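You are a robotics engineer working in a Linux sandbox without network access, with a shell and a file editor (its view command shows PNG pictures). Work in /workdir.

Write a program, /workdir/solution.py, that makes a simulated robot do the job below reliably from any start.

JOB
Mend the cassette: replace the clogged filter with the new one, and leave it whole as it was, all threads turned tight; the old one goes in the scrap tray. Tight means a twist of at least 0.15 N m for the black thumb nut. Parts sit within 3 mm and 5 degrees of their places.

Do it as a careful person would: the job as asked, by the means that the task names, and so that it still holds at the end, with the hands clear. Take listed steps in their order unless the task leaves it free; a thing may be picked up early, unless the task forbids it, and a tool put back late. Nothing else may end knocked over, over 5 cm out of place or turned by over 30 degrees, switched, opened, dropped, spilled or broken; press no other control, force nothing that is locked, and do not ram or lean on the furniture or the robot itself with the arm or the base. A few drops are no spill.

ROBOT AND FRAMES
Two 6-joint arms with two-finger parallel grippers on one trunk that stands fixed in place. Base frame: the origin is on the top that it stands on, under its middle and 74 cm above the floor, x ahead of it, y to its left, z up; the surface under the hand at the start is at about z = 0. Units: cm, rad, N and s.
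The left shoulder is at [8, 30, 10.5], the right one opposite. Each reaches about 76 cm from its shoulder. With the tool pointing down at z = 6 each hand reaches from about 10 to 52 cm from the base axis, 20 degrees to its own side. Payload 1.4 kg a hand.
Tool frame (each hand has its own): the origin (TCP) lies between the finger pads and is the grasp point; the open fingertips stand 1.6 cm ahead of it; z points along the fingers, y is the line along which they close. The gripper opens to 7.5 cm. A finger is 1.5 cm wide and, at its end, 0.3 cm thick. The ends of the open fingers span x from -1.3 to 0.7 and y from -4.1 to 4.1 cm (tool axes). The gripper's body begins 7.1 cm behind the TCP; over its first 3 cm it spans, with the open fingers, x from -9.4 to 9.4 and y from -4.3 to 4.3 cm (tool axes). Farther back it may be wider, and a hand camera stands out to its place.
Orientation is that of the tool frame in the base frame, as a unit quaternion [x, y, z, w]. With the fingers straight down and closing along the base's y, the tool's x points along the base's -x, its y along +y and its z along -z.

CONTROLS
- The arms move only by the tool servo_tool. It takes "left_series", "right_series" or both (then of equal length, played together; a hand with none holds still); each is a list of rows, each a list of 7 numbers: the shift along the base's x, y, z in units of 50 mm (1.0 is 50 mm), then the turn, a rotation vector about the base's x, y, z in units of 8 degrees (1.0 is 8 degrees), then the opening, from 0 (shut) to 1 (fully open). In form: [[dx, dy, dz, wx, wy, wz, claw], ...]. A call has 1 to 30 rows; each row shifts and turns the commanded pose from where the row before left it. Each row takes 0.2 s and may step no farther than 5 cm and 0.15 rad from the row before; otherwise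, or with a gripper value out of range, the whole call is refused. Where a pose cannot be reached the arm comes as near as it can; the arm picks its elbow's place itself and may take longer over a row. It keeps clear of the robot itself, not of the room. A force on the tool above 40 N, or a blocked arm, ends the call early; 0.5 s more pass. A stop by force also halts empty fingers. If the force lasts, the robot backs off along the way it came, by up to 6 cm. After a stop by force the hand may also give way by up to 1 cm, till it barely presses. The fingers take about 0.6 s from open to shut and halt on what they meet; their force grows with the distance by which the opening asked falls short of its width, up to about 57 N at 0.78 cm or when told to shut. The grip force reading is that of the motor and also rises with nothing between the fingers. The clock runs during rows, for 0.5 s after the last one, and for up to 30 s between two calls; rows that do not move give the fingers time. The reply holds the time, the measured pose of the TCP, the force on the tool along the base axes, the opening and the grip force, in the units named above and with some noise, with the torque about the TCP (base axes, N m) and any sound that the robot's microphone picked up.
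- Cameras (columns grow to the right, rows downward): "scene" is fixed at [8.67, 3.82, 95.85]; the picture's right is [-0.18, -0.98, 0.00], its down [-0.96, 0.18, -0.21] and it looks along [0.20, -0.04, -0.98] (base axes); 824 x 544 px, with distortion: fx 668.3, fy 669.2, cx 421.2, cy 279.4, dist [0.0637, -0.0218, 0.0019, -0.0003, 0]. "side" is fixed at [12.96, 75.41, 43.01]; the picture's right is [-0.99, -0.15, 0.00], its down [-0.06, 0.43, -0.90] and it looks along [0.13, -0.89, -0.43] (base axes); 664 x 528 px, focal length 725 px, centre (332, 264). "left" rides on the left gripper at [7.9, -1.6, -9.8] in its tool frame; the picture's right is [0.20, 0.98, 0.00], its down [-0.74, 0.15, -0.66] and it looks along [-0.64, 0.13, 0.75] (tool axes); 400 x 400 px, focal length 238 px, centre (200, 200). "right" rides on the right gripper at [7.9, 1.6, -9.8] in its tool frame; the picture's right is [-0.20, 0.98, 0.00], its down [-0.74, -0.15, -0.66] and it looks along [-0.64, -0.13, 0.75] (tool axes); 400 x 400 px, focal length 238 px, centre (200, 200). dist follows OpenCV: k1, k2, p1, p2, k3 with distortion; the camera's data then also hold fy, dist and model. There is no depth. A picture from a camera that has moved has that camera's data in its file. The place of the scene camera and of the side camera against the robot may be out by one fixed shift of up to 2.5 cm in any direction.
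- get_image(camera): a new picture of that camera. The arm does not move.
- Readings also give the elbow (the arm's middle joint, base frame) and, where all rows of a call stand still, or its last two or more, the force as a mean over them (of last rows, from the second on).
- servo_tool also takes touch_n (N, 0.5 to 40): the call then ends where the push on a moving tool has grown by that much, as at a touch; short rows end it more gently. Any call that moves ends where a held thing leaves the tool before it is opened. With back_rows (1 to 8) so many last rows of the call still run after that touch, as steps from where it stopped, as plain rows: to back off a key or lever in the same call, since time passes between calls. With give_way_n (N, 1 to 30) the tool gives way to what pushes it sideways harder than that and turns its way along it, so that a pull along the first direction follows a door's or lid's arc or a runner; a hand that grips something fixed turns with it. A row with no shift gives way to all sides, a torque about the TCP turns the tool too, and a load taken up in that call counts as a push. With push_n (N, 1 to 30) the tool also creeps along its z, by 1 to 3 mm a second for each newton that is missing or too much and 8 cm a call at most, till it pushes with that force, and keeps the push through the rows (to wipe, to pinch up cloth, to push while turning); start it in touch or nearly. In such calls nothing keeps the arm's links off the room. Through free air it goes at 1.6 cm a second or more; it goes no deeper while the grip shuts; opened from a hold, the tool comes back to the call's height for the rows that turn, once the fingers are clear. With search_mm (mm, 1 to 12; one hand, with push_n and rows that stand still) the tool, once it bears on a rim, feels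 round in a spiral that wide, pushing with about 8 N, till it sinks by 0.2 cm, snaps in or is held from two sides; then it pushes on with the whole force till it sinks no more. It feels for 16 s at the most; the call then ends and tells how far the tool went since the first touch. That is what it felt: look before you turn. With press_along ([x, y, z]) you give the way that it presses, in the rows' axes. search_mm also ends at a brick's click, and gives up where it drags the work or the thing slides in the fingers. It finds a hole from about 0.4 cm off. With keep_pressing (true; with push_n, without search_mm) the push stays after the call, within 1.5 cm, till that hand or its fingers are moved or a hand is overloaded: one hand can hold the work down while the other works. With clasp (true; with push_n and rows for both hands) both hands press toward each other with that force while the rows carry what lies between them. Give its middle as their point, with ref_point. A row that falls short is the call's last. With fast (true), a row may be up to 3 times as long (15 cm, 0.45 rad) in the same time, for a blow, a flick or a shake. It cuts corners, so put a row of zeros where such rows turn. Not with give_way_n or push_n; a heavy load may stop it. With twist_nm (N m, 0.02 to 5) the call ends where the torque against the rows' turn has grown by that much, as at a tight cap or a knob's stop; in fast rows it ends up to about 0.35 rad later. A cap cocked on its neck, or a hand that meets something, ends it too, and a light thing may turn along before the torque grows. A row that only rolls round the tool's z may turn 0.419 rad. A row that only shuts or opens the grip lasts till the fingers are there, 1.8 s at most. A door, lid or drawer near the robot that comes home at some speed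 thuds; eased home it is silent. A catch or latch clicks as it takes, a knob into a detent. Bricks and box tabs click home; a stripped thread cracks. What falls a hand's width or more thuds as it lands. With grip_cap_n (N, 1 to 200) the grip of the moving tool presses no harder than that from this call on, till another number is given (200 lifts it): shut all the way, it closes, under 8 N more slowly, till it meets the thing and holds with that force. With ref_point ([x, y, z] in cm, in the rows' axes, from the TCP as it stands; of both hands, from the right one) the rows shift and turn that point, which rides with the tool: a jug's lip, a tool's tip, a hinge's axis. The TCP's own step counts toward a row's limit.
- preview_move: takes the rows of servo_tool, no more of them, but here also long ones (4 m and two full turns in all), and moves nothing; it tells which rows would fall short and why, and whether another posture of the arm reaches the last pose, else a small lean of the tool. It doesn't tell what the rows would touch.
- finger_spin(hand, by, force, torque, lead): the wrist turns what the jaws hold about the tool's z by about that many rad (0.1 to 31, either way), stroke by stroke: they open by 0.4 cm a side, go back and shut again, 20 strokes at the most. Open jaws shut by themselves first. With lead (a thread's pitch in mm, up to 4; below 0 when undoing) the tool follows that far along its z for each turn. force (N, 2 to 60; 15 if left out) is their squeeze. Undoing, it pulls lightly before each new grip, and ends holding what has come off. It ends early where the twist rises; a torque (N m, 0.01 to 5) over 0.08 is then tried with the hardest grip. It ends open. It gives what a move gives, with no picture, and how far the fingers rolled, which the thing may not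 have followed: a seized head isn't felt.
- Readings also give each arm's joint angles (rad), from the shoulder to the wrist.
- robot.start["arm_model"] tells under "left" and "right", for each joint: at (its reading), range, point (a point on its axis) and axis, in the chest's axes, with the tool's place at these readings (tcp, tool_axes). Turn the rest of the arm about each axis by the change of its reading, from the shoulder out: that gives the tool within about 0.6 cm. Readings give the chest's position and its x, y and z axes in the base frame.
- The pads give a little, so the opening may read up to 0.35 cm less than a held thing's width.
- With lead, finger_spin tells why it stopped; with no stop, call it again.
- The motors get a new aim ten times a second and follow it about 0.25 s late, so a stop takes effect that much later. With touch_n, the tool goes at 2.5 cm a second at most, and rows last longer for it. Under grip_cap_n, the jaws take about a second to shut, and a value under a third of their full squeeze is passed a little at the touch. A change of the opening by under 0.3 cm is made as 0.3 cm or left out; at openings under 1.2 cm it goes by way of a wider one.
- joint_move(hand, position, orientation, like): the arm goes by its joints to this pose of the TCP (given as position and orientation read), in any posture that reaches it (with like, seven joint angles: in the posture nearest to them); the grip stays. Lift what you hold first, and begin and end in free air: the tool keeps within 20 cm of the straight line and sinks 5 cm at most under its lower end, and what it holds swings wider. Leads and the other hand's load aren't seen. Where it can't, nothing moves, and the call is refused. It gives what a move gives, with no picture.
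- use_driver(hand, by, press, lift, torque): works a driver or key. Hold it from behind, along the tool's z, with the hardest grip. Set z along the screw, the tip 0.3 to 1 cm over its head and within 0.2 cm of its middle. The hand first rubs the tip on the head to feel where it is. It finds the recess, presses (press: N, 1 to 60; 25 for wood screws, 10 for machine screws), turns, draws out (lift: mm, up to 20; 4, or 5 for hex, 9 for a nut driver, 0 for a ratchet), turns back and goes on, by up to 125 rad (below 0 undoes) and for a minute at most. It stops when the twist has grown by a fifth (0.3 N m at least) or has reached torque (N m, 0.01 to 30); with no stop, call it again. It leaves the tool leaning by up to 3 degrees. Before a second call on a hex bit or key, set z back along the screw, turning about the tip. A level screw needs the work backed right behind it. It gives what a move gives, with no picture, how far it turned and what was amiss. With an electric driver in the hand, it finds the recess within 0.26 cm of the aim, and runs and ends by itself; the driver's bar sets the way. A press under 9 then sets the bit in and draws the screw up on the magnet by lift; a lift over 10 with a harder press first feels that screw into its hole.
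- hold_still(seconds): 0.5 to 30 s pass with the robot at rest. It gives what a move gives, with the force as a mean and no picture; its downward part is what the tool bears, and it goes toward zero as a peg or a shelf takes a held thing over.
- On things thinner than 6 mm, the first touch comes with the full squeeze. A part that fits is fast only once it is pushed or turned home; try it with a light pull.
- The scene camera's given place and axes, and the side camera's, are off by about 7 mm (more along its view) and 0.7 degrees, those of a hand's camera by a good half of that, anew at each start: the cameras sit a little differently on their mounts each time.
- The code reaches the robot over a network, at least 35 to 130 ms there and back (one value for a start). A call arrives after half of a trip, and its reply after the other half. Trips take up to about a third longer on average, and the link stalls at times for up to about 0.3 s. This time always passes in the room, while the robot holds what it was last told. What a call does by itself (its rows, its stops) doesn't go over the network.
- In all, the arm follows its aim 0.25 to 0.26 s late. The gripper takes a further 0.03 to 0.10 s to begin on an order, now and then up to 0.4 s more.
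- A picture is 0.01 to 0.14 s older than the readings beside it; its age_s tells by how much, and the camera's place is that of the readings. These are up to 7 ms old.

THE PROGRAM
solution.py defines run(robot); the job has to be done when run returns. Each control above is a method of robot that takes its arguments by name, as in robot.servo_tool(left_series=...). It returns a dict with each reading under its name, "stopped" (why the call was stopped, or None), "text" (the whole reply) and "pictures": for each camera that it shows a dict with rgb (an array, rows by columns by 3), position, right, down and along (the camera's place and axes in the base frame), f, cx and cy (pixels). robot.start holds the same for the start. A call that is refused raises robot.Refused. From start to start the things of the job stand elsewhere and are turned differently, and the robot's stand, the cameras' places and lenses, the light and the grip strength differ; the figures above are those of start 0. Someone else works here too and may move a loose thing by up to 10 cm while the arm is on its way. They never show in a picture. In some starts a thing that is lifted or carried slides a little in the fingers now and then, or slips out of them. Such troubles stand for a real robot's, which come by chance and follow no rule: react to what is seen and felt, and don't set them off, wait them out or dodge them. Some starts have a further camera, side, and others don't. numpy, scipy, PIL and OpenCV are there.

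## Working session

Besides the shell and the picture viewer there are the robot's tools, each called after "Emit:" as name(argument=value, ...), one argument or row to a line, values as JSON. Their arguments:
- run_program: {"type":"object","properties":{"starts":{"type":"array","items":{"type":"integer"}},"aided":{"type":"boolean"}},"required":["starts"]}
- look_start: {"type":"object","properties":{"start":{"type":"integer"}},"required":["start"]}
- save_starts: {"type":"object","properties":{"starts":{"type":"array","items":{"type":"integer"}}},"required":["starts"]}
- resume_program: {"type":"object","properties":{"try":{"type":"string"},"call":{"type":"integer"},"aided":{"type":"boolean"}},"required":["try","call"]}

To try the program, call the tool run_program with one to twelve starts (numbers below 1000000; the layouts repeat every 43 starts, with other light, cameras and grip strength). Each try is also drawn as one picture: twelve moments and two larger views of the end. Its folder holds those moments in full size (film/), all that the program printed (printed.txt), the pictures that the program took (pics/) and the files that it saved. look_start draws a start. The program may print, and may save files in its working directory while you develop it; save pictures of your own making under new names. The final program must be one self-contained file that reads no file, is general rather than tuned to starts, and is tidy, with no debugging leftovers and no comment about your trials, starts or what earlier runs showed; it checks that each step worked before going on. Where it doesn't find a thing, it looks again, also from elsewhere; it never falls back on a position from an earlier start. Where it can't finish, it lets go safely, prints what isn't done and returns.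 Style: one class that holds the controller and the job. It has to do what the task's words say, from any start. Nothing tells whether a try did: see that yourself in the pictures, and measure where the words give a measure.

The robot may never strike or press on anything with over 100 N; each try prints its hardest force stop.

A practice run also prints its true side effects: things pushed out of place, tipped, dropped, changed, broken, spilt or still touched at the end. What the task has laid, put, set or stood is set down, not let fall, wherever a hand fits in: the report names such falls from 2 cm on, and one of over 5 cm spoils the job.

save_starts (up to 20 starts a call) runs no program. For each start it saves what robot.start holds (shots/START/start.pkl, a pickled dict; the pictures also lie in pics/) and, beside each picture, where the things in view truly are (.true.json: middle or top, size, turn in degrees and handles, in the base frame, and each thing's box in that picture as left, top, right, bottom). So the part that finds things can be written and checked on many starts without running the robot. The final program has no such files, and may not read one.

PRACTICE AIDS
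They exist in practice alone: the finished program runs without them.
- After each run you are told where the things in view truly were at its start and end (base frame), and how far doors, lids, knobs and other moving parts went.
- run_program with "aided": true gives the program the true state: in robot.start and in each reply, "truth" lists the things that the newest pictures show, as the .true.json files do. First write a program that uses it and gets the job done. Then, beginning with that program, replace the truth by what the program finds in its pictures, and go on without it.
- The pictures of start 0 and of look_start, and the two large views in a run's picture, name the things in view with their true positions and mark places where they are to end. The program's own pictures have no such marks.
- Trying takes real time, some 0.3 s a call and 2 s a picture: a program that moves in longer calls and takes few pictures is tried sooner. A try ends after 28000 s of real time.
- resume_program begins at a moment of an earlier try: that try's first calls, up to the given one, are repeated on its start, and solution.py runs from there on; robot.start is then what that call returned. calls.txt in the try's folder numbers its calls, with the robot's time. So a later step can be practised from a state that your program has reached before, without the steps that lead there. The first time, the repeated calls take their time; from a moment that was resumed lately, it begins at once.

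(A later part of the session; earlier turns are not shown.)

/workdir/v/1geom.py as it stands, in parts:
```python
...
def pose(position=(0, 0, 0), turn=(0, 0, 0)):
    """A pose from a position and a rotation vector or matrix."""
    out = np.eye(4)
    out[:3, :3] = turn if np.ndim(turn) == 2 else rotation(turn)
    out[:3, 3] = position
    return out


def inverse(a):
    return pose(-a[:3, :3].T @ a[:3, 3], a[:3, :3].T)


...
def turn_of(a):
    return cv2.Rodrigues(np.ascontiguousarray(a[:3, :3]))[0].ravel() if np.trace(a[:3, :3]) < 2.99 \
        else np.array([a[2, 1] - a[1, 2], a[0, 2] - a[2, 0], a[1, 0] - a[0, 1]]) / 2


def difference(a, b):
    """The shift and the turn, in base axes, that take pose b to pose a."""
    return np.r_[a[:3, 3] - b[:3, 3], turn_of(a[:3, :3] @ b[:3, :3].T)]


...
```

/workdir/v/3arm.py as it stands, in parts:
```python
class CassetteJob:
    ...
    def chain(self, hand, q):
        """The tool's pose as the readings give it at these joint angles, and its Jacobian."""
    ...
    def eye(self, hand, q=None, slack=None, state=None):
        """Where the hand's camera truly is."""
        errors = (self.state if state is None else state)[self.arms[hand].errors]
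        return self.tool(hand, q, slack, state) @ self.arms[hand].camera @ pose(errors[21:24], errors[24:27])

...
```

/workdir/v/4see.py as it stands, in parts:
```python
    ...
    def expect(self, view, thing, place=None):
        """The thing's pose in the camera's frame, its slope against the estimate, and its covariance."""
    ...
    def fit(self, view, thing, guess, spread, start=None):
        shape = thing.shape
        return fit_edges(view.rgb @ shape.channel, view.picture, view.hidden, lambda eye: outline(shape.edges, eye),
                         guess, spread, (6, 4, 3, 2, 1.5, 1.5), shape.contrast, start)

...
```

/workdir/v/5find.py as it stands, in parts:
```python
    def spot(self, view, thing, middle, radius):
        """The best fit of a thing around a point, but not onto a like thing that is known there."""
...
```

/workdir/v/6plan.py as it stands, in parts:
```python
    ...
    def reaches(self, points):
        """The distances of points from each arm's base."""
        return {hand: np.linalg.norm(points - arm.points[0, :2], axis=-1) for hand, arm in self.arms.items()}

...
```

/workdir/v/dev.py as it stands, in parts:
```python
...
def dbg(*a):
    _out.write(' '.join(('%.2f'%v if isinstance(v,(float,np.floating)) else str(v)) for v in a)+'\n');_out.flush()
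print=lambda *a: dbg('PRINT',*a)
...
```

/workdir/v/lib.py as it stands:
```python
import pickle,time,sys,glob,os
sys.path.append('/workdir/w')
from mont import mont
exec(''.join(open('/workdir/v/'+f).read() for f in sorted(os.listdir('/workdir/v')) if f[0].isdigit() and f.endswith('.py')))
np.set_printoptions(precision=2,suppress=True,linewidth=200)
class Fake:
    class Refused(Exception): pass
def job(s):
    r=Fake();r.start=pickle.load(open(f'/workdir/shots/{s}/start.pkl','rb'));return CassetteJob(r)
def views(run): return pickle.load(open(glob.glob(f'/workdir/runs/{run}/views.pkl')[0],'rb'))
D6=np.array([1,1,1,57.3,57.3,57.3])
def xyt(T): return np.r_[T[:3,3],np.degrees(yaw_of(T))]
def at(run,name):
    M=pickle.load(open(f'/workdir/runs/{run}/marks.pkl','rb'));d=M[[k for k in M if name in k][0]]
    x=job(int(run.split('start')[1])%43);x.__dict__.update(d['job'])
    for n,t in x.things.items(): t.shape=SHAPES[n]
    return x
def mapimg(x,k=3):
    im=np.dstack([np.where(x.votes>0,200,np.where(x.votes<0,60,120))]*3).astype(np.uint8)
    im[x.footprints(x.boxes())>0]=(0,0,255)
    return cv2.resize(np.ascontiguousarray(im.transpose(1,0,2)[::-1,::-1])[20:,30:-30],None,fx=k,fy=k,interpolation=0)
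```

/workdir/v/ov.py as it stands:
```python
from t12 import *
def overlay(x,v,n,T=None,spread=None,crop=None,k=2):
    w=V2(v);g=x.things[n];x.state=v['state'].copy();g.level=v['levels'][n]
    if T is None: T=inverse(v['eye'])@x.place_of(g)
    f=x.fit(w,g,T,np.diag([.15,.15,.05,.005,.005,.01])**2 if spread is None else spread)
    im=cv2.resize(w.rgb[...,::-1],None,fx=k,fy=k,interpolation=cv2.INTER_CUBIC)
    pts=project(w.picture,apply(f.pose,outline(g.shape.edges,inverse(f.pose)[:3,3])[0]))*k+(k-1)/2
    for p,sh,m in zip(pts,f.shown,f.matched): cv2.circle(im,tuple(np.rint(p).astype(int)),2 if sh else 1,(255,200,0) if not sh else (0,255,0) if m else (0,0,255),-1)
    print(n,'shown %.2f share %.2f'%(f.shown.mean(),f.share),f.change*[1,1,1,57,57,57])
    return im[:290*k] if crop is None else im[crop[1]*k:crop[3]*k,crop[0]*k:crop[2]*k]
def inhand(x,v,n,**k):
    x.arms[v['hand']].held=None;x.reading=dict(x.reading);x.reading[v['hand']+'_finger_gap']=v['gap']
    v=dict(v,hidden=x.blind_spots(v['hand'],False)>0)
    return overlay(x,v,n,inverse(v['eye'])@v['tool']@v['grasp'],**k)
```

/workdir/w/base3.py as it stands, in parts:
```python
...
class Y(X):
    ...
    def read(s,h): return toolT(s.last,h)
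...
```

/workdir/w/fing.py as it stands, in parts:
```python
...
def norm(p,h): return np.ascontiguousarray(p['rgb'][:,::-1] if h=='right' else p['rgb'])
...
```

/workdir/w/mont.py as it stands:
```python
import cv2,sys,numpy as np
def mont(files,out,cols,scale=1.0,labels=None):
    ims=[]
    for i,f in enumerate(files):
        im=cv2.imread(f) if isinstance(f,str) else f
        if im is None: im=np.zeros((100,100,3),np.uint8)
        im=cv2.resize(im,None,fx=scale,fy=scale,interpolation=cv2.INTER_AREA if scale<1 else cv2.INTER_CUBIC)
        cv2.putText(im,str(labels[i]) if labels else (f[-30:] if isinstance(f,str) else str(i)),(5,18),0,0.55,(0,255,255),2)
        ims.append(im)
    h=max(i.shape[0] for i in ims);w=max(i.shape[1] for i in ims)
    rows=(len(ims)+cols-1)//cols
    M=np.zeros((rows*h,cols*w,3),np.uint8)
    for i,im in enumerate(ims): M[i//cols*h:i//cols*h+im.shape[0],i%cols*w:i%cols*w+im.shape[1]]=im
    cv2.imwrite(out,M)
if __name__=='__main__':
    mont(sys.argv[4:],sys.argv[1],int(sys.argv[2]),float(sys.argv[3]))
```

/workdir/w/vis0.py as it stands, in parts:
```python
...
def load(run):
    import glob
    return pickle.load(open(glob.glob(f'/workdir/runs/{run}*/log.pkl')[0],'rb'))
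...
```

```bash
cd /workdir/v && cat t17.py; python3 t17.py screen 029_start26:49 029_start26:50 029_start26:51 029_start26:54 029_start26:55 029_start26:56; grep -n -E "work_place|shift_cassette|MARK" ../runs/029_start26/dbg.txt | cut -c1-150; sed -n 95,131p ../runs/029_start26/dbg.txt | cut -c1-170
```

```text
from ov import *
ims=[]
for run,i in [a.split(':')[:2] for a in sys.argv[2:]]:
    x=job(int(run.split('start')[1])%43);V=views(run);v=V[int(i)]
    for h in HANDS: x.arms[h].camera=np.eye(4) if 0 else x.arms[h].camera
    ims.append(cv2.resize(overlay(x,v,sys.argv[1]),None,fx=.6,fy=.6,interpolation=cv2.INTER_AREA))
while len(ims)%3: ims.append(0*ims[0])
cv2.imwrite('/workdir/v/a.png',np.vstack([np.hstack(ims[i:i+3]) for i in range(0,len(ims),3)]))
screen shown 0.79 share 0.38 [-0.12  0.1   0.02 -0.    0.1   0.08]
screen shown 1.00 share 0.36 [ 0.   -0.19 -0.03 -0.03  0.06 -0.11]
screen shown 0.79 share 0.37 [ 0.    0.22 -0.   -0.01  0.01  0.19]
screen shown 1.00 share 0.42 [-0.01 -0.16 -0.1  -0.1   0.37 -0.2 ]
screen shown 1.00 share 0.98 [-0.14  0.14  0.16 -0.28  0.1  -0.02]
screen shown 0.77 share 0.98 [-0.31 -0.14  0.13  0.11  0.14  0.03]
28:MARK find the cassette, the new filter and the tray call 60 t 105.40 cpu 7.68 20:45:32
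33:work_place  -> [33.    5.   -1.94]
34:shift_cassette [33.    5.   -1.94] @ 63 113.70
61:MARK bring the cassette between the hands call 97 t 176.30 cpu 10.43 20:46:46
88:MARK take off the left nut call 186 t 347.00 cpu 11.69 20:50:38
115:MARK take off the right nut call 270 t 510.20 cpu 13.05 20:54:07
131:MARK take off the grille call 296 t 553.40 cpu 13.74 20:54:37
   descend left [  36.69   14.45    6.15 -109.49] 0.40 -> 0.06
   settle left [  36.69   14.45    6.15 -109.49] 0.15 -> 0.09
    learn 42 shown 0.62 share 0.99 u 2 [ 0.14 -0.13 -0.07 -0.15 -0.16  0.28]
 recognise view grille -> 0.18
 grasp right [  29.49   -4.32    6.15 -132.45] 2.60 200 @ 198 368.50
  settle right [  29.49   -4.32    7.65 -132.45] 0.20 -> 0.10
  descend right [  29.49   -4.32    6.15 -132.45] 0.40 -> -0.15
  settle right [  29.49   -4.32    6.15 -132.45] 0.15 -> 0.07
 stroke_range right -> [-2.09  2.09]
 settle right [  29.49   -4.32    6.77 -132.45] 0.10 -> 0.08
   grasp 43 True [-0.    0.01 -0.   -0.01  0.    0.  ]
park right nut .. @ 258 490.90
 parking_place right nut .. .. 1.20 -> [ 30.   -30.     0.    47.55]
 take right nut .. .. @ 258 490.90
   grasp 44 True [-0.   -0.   -0.   -0.    0.01  0.  ]
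 set_down right [ 30.   -30.     0.    47.55] @ 261 497.30
    grasp 45 True [ 0.   -0.   -0.   -0.    0.01 -0.  ]
  settle right [  30.01  -30.      5.06 -132.45] 0.25 -> 0.21
  descend right [  30.01  -30.      1.71 -132.45] 0.40 -> 0.14
    truth [('casse', 34.7, 5.3, 2.8, -111.0, 0), ('dust ', 34.8, 5.3, 3.1, -111.0, 0), ('grill', 34.8, 5.3, 3.9, -111.0, 0), ('black', 31.8, 29.2, 0.7, -160.0, 0), ('blac
MARK take off the right nut call 270 t 510.20 cpu 13.05 20:54:07
park grille @ 270 510.20
 parking_place grille .. .. 1.20 -> [  37.    -14.      0.   -110.55]
 take grille .. .. @ 270 510.20
     learn 46 shown 0.91 share 1.00 u 3 [-0.2   0.12  0.12 -0.04  0.35 -0.21]
  recognise view grille -> 0.16
  grasp right [  33.12    5.12    5.35 -110.68] 5.60 20 @ 273 515.50
   settle right [  33.12    5.12    6.85 -110.68] 0.20 -> 0.11
   descend right [  33.12    5.12    5.35 -110.68] 0.40 -> -0.48
   settle right [  33.12    5.12    5.35 -110.68] 0.15 -> 0.14
    grasp 47 True [ 0.09  0.   -0.21 -0.1   0.07 -0.05]
 set_down right [  37.    -14.      0.   -110.55] @ 286 538.10
    grasp 48 True [ 0.   -0.   -0.    0.01  0.    0.  ]
  settle right [  37.03  -13.91    5.26 -110.5 ] 0.25 -> 0.21
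  descend right [  37.03  -13.91    1.91 -110.5 ] 0.40 -> 0.19
    truth [('casse', 34.8, 5.3, 2.8, -111.0, 0), ('dust ', 34.8, 5.3, 3.1, -111.0, 0), ('grill', 38.8, -13.5, 0.4, -111.0, 0), ('black', 31.8, 29.2, 0.7, -160.0, 0), ('bl
MARK take off the grille call 296 t 553.40 cpu 13.74 20:54:37
```

View /workdir/v/a.png

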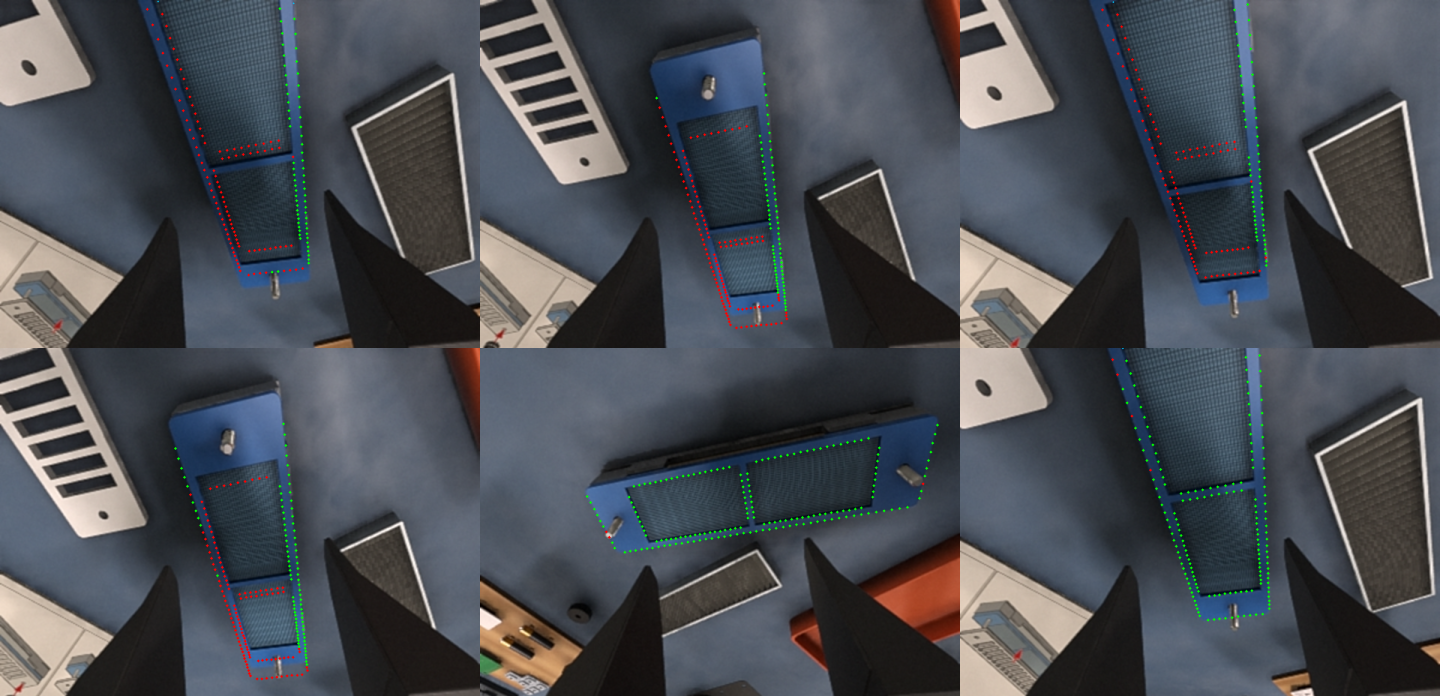

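```bash
cd /workdir/v && cat > t19.py <<'E'
from lib import *
run=sys.argv[1];V=views(run);x=job(int(run.split('start')[1])%43)
C=pickle.load(open(f'/workdir/runs/{run}/calls.pkl','rb'))
for i in map(int,sys.argv[2:]):
    v=V[i];h=v['hand'];p=v['picture'];T=x.chain(h,v['q'])[0]
    cam=pose(p['position'],np.c_[p['right'],p['down'],p['along']])
    rel=inverse(T)@cam
    print(i,v['n'],h,'rel',rel[:3,3],np.degrees(turn_of(rel)),'q',v['q'],'slack',v['slack'],p.get('age_s'))
    print('    ',xyt(v['tool']),v['state'][x.arms[h].errors][:15]*np.r_[1,1,1,[57.3]*12], v['state'][x.things['screen'].slot])
print(x.arms['right'].limits.T)
E
python3 t19.py 029_start26 46 47 49 50 51 52 53 54 55 56
```

```text
46 273 right rel [ 7.96  1.61 -9.75] [-29.53 -36.2   96.79] q [ 0.93  0.78  0.85  1.3   1.51 -0.26] slack [ 1.  1. -1.  1. -1.  1.] 0.032
     [  33.27    4.79    8.68 -110.65] [ 0.67  0.05 -0.32 -0.03 -0.17  0.34  0.34 -0.1   5.88  1.74 -1.03  0.24 -0.09  0.75  0.92] [0. 0. 0.]
47 286 right rel [ 7.94  1.55 -9.75] [-29.63 -36.28  96.74] q [ 0.93  0.78  0.84  1.31  1.51 -0.25] slack [-0.16  1.   -1.    1.   -0.35 -0.35] 0.041
     [  33.07    5.09    8.72 -110.61] [ 0.66  0.04 -0.32 -0.01 -0.21  0.36  0.39 -0.03  5.94  1.75 -1.1   0.31 -0.09  0.75  0.94] [33.12  5.12 -1.93]
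49 299 right rel [ 8.07  1.61 -9.71] [-29.36 -35.91  96.88] q [ 0.94  0.87  0.68  1.36  1.54 -0.24] slack [ 1.  1. -1.  1.  1.  1.] 0.054
     [  34.05    6.18    8.75 -110.75] [ 0.66  0.04 -0.32 -0.01 -0.21  0.36  0.39 -0.03  5.94  1.75 -1.1   0.31 -0.09  0.75  0.94] [33.12  5.12 -1.93]
50 301 right rel [ 7.96  1.55 -9.81] [-29.68 -36.35  96.76] q [ 0.91  0.61  1.12  1.3   1.54 -0.27] slack [-1. -1.  1. -1.  1. -1.] 0.036
     [  30.86   -0.35    9.61 -110.66] [ 0.66  0.04 -0.32 -0.01 -0.21  0.36  0.39 -0.03  5.94  1.75 -1.1   0.31 -0.09  0.75  0.94] [33.12  5.12 -1.93]
51 304 right rel [ 8.03  1.56 -9.73] [-29.38 -36.    96.89] q [ 0.94  0.87  0.72  1.37  1.54 -0.24] slack [ 1.    1.   -1.    1.    0.27  1.  ] 0.031
     [  33.69    5.81    8.66 -110.57] [ 0.66  0.02 -0.27  0.09 -0.07  0.46 -0.24 -0.58  5.63  1.93 -0.98  0.49  0.08  0.84  0.93] [32.85  4.72 -1.93]
52 306 right rel [ 7.93  1.53 -9.79] [-29.71 -36.42  96.76] q [ 0.91  0.6   1.14  1.3   1.54 -0.28] slack [-1.   -1.    1.   -1.   -0.69 -1.  ] 0.046
     [  30.78   -0.4     9.82 -110.38] [ 0.66  0.02 -0.27  0.09 -0.07  0.46 -0.24 -0.58  5.63  1.93 -0.98  0.49  0.08  0.84  0.93] [32.85  4.72 -1.93]
53 309 right rel [ 7.94  1.55 -9.82] [-29.92 -36.64  96.68] q [ 0.95  0.89  0.66  1.36  1.54 -0.24] slack [ 1.  1. -1.  1.  1.  1.] 0.029
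     [  34.2     6.78    8.87 -110.54] [ 0.66  0.03 -0.27  0.07 -0.09  0.44 -0.07 -0.39  5.65  1.9  -1.    0.45  0.06  0.84  0.93] [32.97  4.96 -1.93]
54 311 right rel [ 7.95  1.55 -9.78] [-29.64 -36.3   96.72] q [ 0.91  0.6   1.16  1.29  1.54 -0.27] slack [-1.   -1.    1.   -1.   -0.02 -1.  ] 0.054
     [  30.69   -0.55    9.23 -110.9 ] [ 0.66  0.03 -0.27  0.07 -0.09  0.44 -0.07 -0.39  5.65  1.9  -1.    0.45  0.06  0.84  0.93] [32.97  4.96 -1.93]
55 313 right rel [ 7.89  1.71 -9.83] [-29.46 -36.35  96.67] q [ 1.01  0.65  0.91  1.42  1.54 -1.73] slack [ 1.    1.   -1.    1.   -0.09 -1.  ] 0.024
     [ 33.76   5.91  13.16 -21.24] [ 0.66  0.03 -0.27  0.07 -0.09  0.44 -0.07 -0.39  5.65  1.9  -1.    0.45  0.06  0.84  0.93] [32.97  4.96 -1.93]
56 316 right rel [ 7.97  1.52 -9.76] [-29.56 -36.28  96.8 ] q [ 0.94  0.88  0.68  1.36  1.54 -0.25] slack [-1.   1.  -1.  -1.   0.3  1. ] 0.055
     [  34.05    6.57    8.77 -110.81] [ 0.74  0.01 -0.3   0.09 -0.2   0.53 -0.08 -0.32  5.6   1.85 -0.31  0.52  0.21  0.83  0.91] [33.04  4.97 -1.94]
[[-2.58 -1.54  0.03 -1.54  0.03 -2.06]
 [ 3.02  2.06  3.05  1.54  3.11  2.06]]
```

```bash
cd /workdir/v && cat > t20.py <<'E'
from lib import *
run='029_start26';V=views(run);x=at(run,'take off the grille')
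th=x.things['screen']
for i in range(49,57):
    v=V[i];view=SimpleNamespace(hand=v['hand'],picture=v['picture'],rgb=v['picture']['rgb'],q=v['q'],slack=v['slack'],hidden=v['hidden'])
    g,s,sp=x.expect(view,th)
    f0=x.fit(view,th,g,sp)
    f=x.spot(view,th,x.state[th.slot],12)
    f2=x.fit(view,th,g,np.diag([1,1,1,.05,.05,.05])**2,f.pose)
    print(i,'tight %.2f'%f0.share,'spot %.2f %.2f'%(f.share,f.shown.mean()),difference(inverse(g)@f.pose,np.eye(4))*D6,'free %.2f'%f2.share,difference(inverse(g)@f2.pose,np.eye(4))*D6, np.sqrt(np.diag(sp))*D6)
E
python3 t20.py
```

```text
49 tight 0.39 spot 0.48 0.83 [-1.04  0.09  0.01  0.    0.    0.08] free 0.93 [-0.56  0.16  0.78  0.45  1.28 -0.03] [0.31 0.33 0.06 0.21 0.18 1.25]
50 tight 0.68 spot 0.99 1.00 [ 0.89 -0.24 -0.62 -0.35 -1.41  0.02] free 1.00 [ 0.88 -0.24 -0.63 -0.12 -1.51  0.01] [0.31 0.33 0.07 0.21 0.19 1.25]
51 tight 0.37 spot 0.47 0.89 [-1.24  0.06  0.   -0.03  0.    0.15] free 0.98 [-0.68  0.13  0.86  0.56  1.58  0.02] [0.31 0.33 0.06 0.21 0.18 1.25]
52 tight 1.00 spot 1.00 1.00 [ 0.54 -0.19 -0.31 -0.22 -0.77  0.02] free 1.00 [ 0.54 -0.19 -0.31 -0.33 -0.86  0.02] [0.31 0.33 0.07 0.21 0.19 1.25]
53 tight 0.37 spot 0.49 0.84 [-1.89  0.12 -0.03 -0.01 -0.08  0.22] free 0.97 [-1.04  0.22  1.3   0.56  2.5   0.06] [0.31 0.33 0.06 0.21 0.18 1.25]
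54 tight 0.34 spot 0.47 1.00 [ 2.03 -0.31 -0.01 -0.01 -0.   -0.2 ] free 1.00 [ 1.28 -0.39 -0.99 -0.67 -2.2  -0.01] [0.31 0.33 0.07 0.21 0.19 1.25]
55 tight 0.98 spot 0.98 1.00 [ 0.34  0.   -0.12 -0.25 -0.42 -0.1 ] free 0.98 [ 0.34 -0.   -0.13 -0.52 -0.58 -0.02] [0.32 0.32 0.07 0.21 0.19 1.25]
56 tight 0.97 spot 0.97 0.77 [ 0.09 -0.14 -0.02 -0.01 -0.33  0.02] free 0.98 [ 0.14 -0.13  0.06  0.06 -0.67  0.06] [0.31 0.33 0.06 0.21 0.18 1.25]
```

```bash
cd /workdir/v && cat > t21.py <<'E'
from lib import *
run=sys.argv[1];C=pickle.load(open(f'/workdir/runs/{run}/calls.pkl','rb'));h=sys.argv[4]
for i in range(int(sys.argv[2]),int(sys.argv[3])):
    n,k,o=C[i]
    r=np.array(k.get(h+'_series',[[0]*7]))
    print(i+1,n,len(r),r[:,:3].sum(0)*5,o.get('time_s'),o.get(h+'_position'),o.get(h+'_joint angles'),o.get(h+'_contact_force'))
E
python3 t21.py 029_start26 294 317 right
```

```text
295 servo_tool 2 [-0.13 -0.08  4.5 ] 552.2 [38.38, -12.46, 9.15] [0.527, 0.325, 0.0, 1.564, 1.059, 1.478, -0.658] [-2.8, -1.0, -4.7]
296 servo_tool 2 [0. 0. 0.] 553.4 [38.3, -12.48, 9.21] [0.527, 0.323, 0.0, 1.564, 1.063, 1.477, -0.658] [-0.5, -1.2, -2.1]
297 servo_tool 2 [0. 0. 0.] 554.5 [38.3, -12.48, 9.22] [0.527, 0.323, 0.0, 1.564, 1.063, 1.477, -0.658] [-0.6, -0.1, -2.3]
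298 servo_tool 11 [-4.81 19.74 -0.73] 557.4 [34.51, 8.38, 9.53] [0.942, 0.869, 0.0, 0.684, 1.361, 1.538, -0.241] [-10.1, -14.7, -8.6]
299 get_image 1 [0 0 0] None None None None
300 servo_tool 4 [-1.78 -5.84  0.95] 559.1 [31.55, 1.66, 10.02] [0.909, 0.606, 0.0, 1.117, 1.304, 1.541, -0.274] [6.9, 9.5, 3.5]
301 get_image 1 [0 0 0] None None None None
302 servo_tool 2 [0. 0. 0.] 560.6 [31.52, 1.62, 10.06] [0.909, 0.602, 0.0, 1.122, 1.304, 1.539, -0.274] [5.5, 8.4, 4.3]
303 servo_tool 3 [ 1.28  5.27 -1.47] 561.9 [33.99, 7.8, 8.92] [0.944, 0.866, 0.0, 0.717, 1.368, 1.539, -0.243] [-10.4, -14.5, -7.7]
304 get_image 1 [0 0 0] None None None None
305 servo_tool 4 [-1.9  -5.78  0.96] 563.7 [31.27, 1.42, 9.73] [0.909, 0.597, 0.0, 1.143, 1.297, 1.536, -0.279] [2.9, 3.8, 2.9]
306 get_image 1 [0 0 0] None None None None
307 servo_tool 2 [0. 0. 0.] 565.1 [31.14, 1.19, 9.48] [0.909, 0.597, 0.0, 1.154, 1.297, 1.536, -0.279] [6.0, 6.5, 3.6]
308 servo_tool 3 [ 2.13  6.02 -0.79] 566.4 [34.57, 8.84, 9.41] [0.948, 0.887, 0.0, 0.66, 1.363, 1.541, -0.239] [-10.6, -15.6, -8.7]
309 get_image 1 [0 0 0] None None None None
310 servo_tool 4 [-1.96 -5.72  0.96] 568.1 [31.23, 1.3, 9.29] [0.908, 0.599, 0.0, 1.159, 1.286, 1.538, -0.271] [8.2, 11.0, 2.4]
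311 get_image 1 [0 0 0] None None None None
312 servo_tool 18 [1.85 5.77 3.53] 572.6 [33.99, 7.88, 13.85] [1.014, 0.654, 0.0, 0.911, 1.422, 1.538, -1.735] [-9.8, -13.7, -8.4]
313 get_image 1 [0 0 0] None None None None
314 servo_tool 2 [0. 0. 0.] 574.0 [34.0, 8.03, 14.0] [1.016, 0.654, 0.0, 0.906, 1.422, 1.538, -1.742] [-3.9, -7.4, -4.9]
315 servo_tool 18 [ 0.5  -0.25 -4.38] 578.2 [34.7, 8.48, 9.41] [0.941, 0.878, 0.0, 0.675, 1.36, 1.539, -0.246] [-11.2, -15.4, -7.7]
316 get_image 1 [0 0 0] None None None None
317 servo_tool 2 [0. 0. 0.] 579.7 [34.98, 8.83, 8.78] [0.941, 0.902, 0.0, 0.654, 1.356, 1.539, -0.239] [-6.0, -7.3, -5.4]
```

```bash
cd /workdir/v && cat > t22.py <<'E'
from lib import *
rows=[]
for d in sorted(glob.glob('/workdir/runs/029_start*')):
    V=pickle.load(open(d+'/views.pkl','rb'));C=pickle.load(open(d+'/calls.pkl','rb'));x=job(int(d.split('start')[1])%43)
    L=open(d+'/dbg.txt').read().split('\n')
    for j,l in enumerate(L):
        m=re.match(r'\s*learn (\d+) shown (\S+) share (\S+) u (\d+) \[(.*)\]',l)
        if m and int(m[1])>25:
            v=V[int(m[1])];h=v['hand'];n,k,o=C[v['n']-2]
            if n!='servo_tool' or h+'_series' not in k: continue
            r=np.array(k[h+'_series']);e=np.array(m[5].split(),float)
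            p=v['picture'];rel=inverse(x.chain(h,v['q'])[0])@pose(p['position'],np.c_[p['right'],p['down'],p['along']])
            rows.append((int(d.split('start')[1]),int(m[1]),int(m[4]),e[2],np.hypot(e[3],e[4]),len(r),np.linalg.norm(r[-1,:3])*5,x.reaches(v['tool'][:2,3])[h],v['q'][2]))
R=np.array(rows);print(len(R))
print(R[np.argsort(-R[:,2])[:22]])
for lo,hi in((0,25),(25,32),(32,38),(38,42),(42,60)):
    s=(R[:,7]>lo)&(R[:,7]<=hi);print(lo,hi,s.sum(),np.percentile(R[s,2],(50,90)),np.percentile(abs(R[s,3]),(50,90)),np.percentile(R[s,4],(50,90)))
for lo,hi in((0,.5),(.5,1),(1,1.5),(1.5,2),(2,5)):
    s=(R[:,6]>lo)&(R[:,6]<=hi);print(lo,hi,s.sum(),np.percentile(R[s,2],(50,90)),np.percentile(abs(R[s,3]),(50,90)),np.percentile(R[s,4],(50,90)))
E
python3 t22.py; grep -c "recognise view .* None" ../runs/029_start*/dbg.txt | tr '\n' ' '
```

```text
346
[[ 26.    50.    64.    -0.63   1.45   4.     1.85  38.68   1.12]
 [  5.    81.    56.     0.71   2.49   3.     2.07  12.69   2.26]
 [  5.   114.    41.    -0.43   0.75  18.     1.71  32.54   1.7 ]
 [  5.    82.    34.     0.2    0.86   3.     2.    17.65   2.14]
 [ 39.    42.    28.     0.02   0.34  18.     0.23  35.72   1.59]
 [  5.   121.    27.    -0.27   0.57  12.     1.92  32.68   1.7 ]
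 [  3.    66.    22.    -0.02   0.36  12.     0.21  33.49   1.6 ]
 [  7.    46.    20.    -0.02   0.24   9.     2.32  33.36   1.45]
 [ 26.    52.    19.     0.25   0.41   4.     1.86  38.59   1.14]
 [ 23.    39.    19.     1.26   2.93  13.     1.11  44.92   0.76]
 [  1.    70.    17.     0.2    0.27  11.     1.81  44.37   0.88]
 [  3.    31.    15.     0.01   0.36  13.     0.95  35.51   1.32]
 [  5.    44.    14.    -0.01   0.07   1.     0.83  27.53   1.99]
 [  5.   116.    14.     0.23   0.14  13.     1.66  39.2    1.1 ]
 [  1.    86.    14.     0.23   0.19   6.     2.    42.91   0.79]
 [  5.   105.    13.    -0.4    0.58  22.     0.37  41.49   1.07]
 [ 26.    55.    13.     0.17   0.21  18.     0.57  45.37   0.91]
 [  5.   109.    13.    -0.26   0.31   2.     0.96  32.98   1.65]
 [  1.    74.    13.    -0.25   0.23  10.     2.04  37.27   1.27]
 [ 12.    68.    13.    -0.     0.39  12.     0.2   32.28   1.64]
 [  2.    67.    12.     0.26   0.51   9.     0.85  26.48   1.99]
 [ 12.    35.    12.     0.12   0.3    8.     0.87  29.51   1.63]]
0 25 56 [1. 7.] [0.02 0.18] [0.1  0.39]
25 32 76 [2. 5.] [0.03 0.12] [0.09 0.22]
32 38 154 [2. 9.] [0.03 0.1 ] [0.12 0.28]
38 42 38 [ 3.  10.9] [0.03 0.24] [0.14 0.42]
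42 60 22 [ 4.5 13.9] [0.08 0.2 ] [0.18 0.35]
0 0.5 57 [3.  8.4] [0.02 0.08] [0.13 0.35]
0.5 1 90 [ 2. 10.] [0.03 0.11] [0.09 0.28]
1 1.5 35 [2.  9.6] [0.03 0.16] [0.13 0.39]
1.5 2 76 [2. 6.] [0.03 0.17] [0.14 0.3 ]
2 5 88 [1. 9.] [0.03 0.14] [0.11 0.29]
../runs/029_start1/dbg.txt:6 ../runs/029_start12/dbg.txt:0 ../runs/029_start16/dbg.txt:8 ../runs/029_start19/dbg.txt:8 ../runs/029_start2/dbg.txt:2 ../runs/029_start23/dbg.txt:5 ../runs/029_start26/dbg.txt:6 ../runs/029_start29/dbg.txt:0 ../runs/029_start3/dbg.txt:1 ../runs/029_start39/dbg.txt:0 ../runs/029_start5/dbg.txt:11 ../runs/029_start7/dbg.txt:8 
```

```bash
cd /workdir/v && sed -n 168,222p ../runs/029_start5/dbg.txt | cut -c1-150; sed -n 132,153p ../runs/026_start0/dbg.txt | cut -c1-150
```

```text
 set_down right [ 30.   -30.     0.    49.18] @ 386 683.50
    grasp 54 True [ 0. -0. -0. -0.  0. -0.]
  settle right [  30.05  -29.93    5.05 -130.82] 0.25 -> 0.16
  descend right [  30.05  -29.93    1.7  -130.82] 0.40 -> 0.13
    truth [('casse', 21.3, 0.6, 2.8, -74.0, 0), ('dust ', 21.3, 0.6, 3.1, -74.0, 0), ('grill', 21.3, 0.6, 3.9, -74.0, 0), ('black', 31.8, 28.7, 0.7, 6
MARK take off the right nut call 395 t 696.00 cpu 14.11 20:58:04
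park grille @ 395 696.00
 parking_place grille .. .. 1.20 -> [ 38.   -21.     0.   -74.37]
 take grille .. .. @ 395 696.00
     learn 55 shown 0.92 share 1.00 u 0 [ 0.04 -0.01 -0.02 -0.08 -0.07  0.48]
  recognise view grille -> 0.08
  grasp right [ 21.63   0.73   5.3  -73.98] 5.60 20 @ 398 700.40
   settle right [ 21.63   0.73   6.8  -73.98] 0.20 -> 0.15
   descend right [ 21.63   0.73   5.3  -73.98] 0.40 -> -0.01
   settle right [ 21.63   0.73   5.3  -73.98] 0.15 -> 0.11
    grasp 56 True [-0.07  0.02  0.07  0.06  0.2   0.08]
 set_down right [ 38.   -21.     0.   -74.37] @ 408 715.70
    grasp 57 True [-0.    0.   -0.   -0.02 -0.   -0.01]
  settle right [ 38.   -21.07   4.93 -74.44] 0.25 -> 0.07
  descend right [ 38.   -21.07   1.58 -74.44] 0.40 -> 0.16
    truth [('casse', 21.3, 0.6, 2.8, -74.0, 0), ('dust ', 21.3, 0.6, 3.1, -74.0, 0), ('grill', 37.4, -21.4, 0.4, -75.0, 0), ('black', 31.8, 28.7, 0.7,
MARK take off the grille call 419 t 732.40 cpu 14.64 20:58:38
park screen @ 419 732.40
 parking_place screen .. .. 2.40 -> None
 take screen .. @ 419 732.40
     learn 58 shown 0.88 share 0.99 u 0 [ 0.   -0.06  0.02  0.   -0.01  0.09]
  recognise view screen -> 0.06
  grasp right [ 21.58   0.71   4.5  -73.91] 5.60 20 @ 422 736.90
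   settle right [ 21.58   0.71   6.   -73.91] 0.20 -> 0.15
   descend right [ 21.58   0.71   4.5  -73.91] 0.40 -> -0.02
   settle right [ 21.58   0.71   4.5  -73.91] 0.15 -> 0.08
    grasp 59 True [-0.08  0.01  0.06  0.11 -0.16  0.26]
 find grille right @ 431 750.90
  locate right grille @ 431 750.90
  locate left grille @ 431 750.90
  search grille .. @ 431 750.90
   !! 434 759.20 {'stopped': 'stopped in row 1 (right hand): the held thing left the tool; the commanded pose is now the measured one'}
PRINT Trying again: the left hand did not arrive (stopped in row 1 (right hand): the held thing left the tool; the commanded pose is now the measured 
park screen @ 434 759.20
 parking_place screen .. .. 2.40 -> [ 26.   -38.     0.   168.46]
 take screen .. .. @ 434 759.20
PRINT Trying again: the screen slipped out of the right hand.
park screen @ 440 766.90
 parking_place screen .. .. 2.40 -> [ 26.  -39.    0.  169.1]
 take screen .. .. @ 440 766.90
  recognise view screen -> None
  find screen right @ 443 769.20
   locate right screen @ 443 769.20
    recognise view screen -> None
    recognise view screen -> None
    recognise view screen -> None
   locate left screen @ 449 782.00
   search screen .. @ 449 782.00
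    locate right screen @ 484 831.80
        learn 81 shown 1.00 share 0.86 u 56 [-0.07  0.    0.71  0.5   2.44 -0.07]
     grasp 28 True [-0.01  0.01 -0.01  0.13  0.39  0.04]
  sunk left [26.88  0.33  3.17 68.16] -> True
    truth [('new f', 27.2, 0.2, 1.9, 68.0, 0), ('casse', 27.3, 0.2, 2.8, -112.0, 0)]
MARK in new filter call 349 t 653.50 cpu 5.02 20:16:38
build_in screen @ 349 653.50
 take screen .. @ 349 653.50
     learn 29 shown 0.89 share 0.99 u 8 [-0.07 -0.05  0.23 -0.38 -0.23 -0.04]
  recognise view screen -> 0.09
  grasp right [ 37.94 -34.98   1.8  175.93] 5.60 20 @ 353 660.80
   settle right [ 37.94 -34.98   3.3  175.93] 0.20 -> 0.18
   descend right [ 37.94 -34.98   1.8  175.93] 0.40 -> 0.08
   settle right [ 37.94 -34.98   1.8  175.93] 0.15 -> 0.13
    grasp 30 True [ 0.22  0.01  0.04 -0.48 -0.29  0.02]
 locate right new filter 2 @ 362 675.00
    grasp 31 True [ 0.   -0.   -0.02  0.46  0.29 -0.04]
     learn 31 shown 0.57 share 1.00 u 3 [ 0.04  0.08 -0.05 -0.27 -0.06 -0.06]
  recognise view new filter -> 0.08
    grasp 32 True [ 0.    0.01  0.01  0.24 -0.11  0.16]
     learn 32 shown 0.58 share 1.00 u 14 [-0.18 -0.06 -0.01  0.08  0.09  0.06]
  recognise view new filter -> 0.06
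 guide_home right [26.83  0.34  2.7  67.71] 2.90 @ 367 683.90
   !! 368 685.90 {'stopped': 'stopped in row 4 (right hand): the held thing left the tool; the commanded pose is now the measured one'}
```

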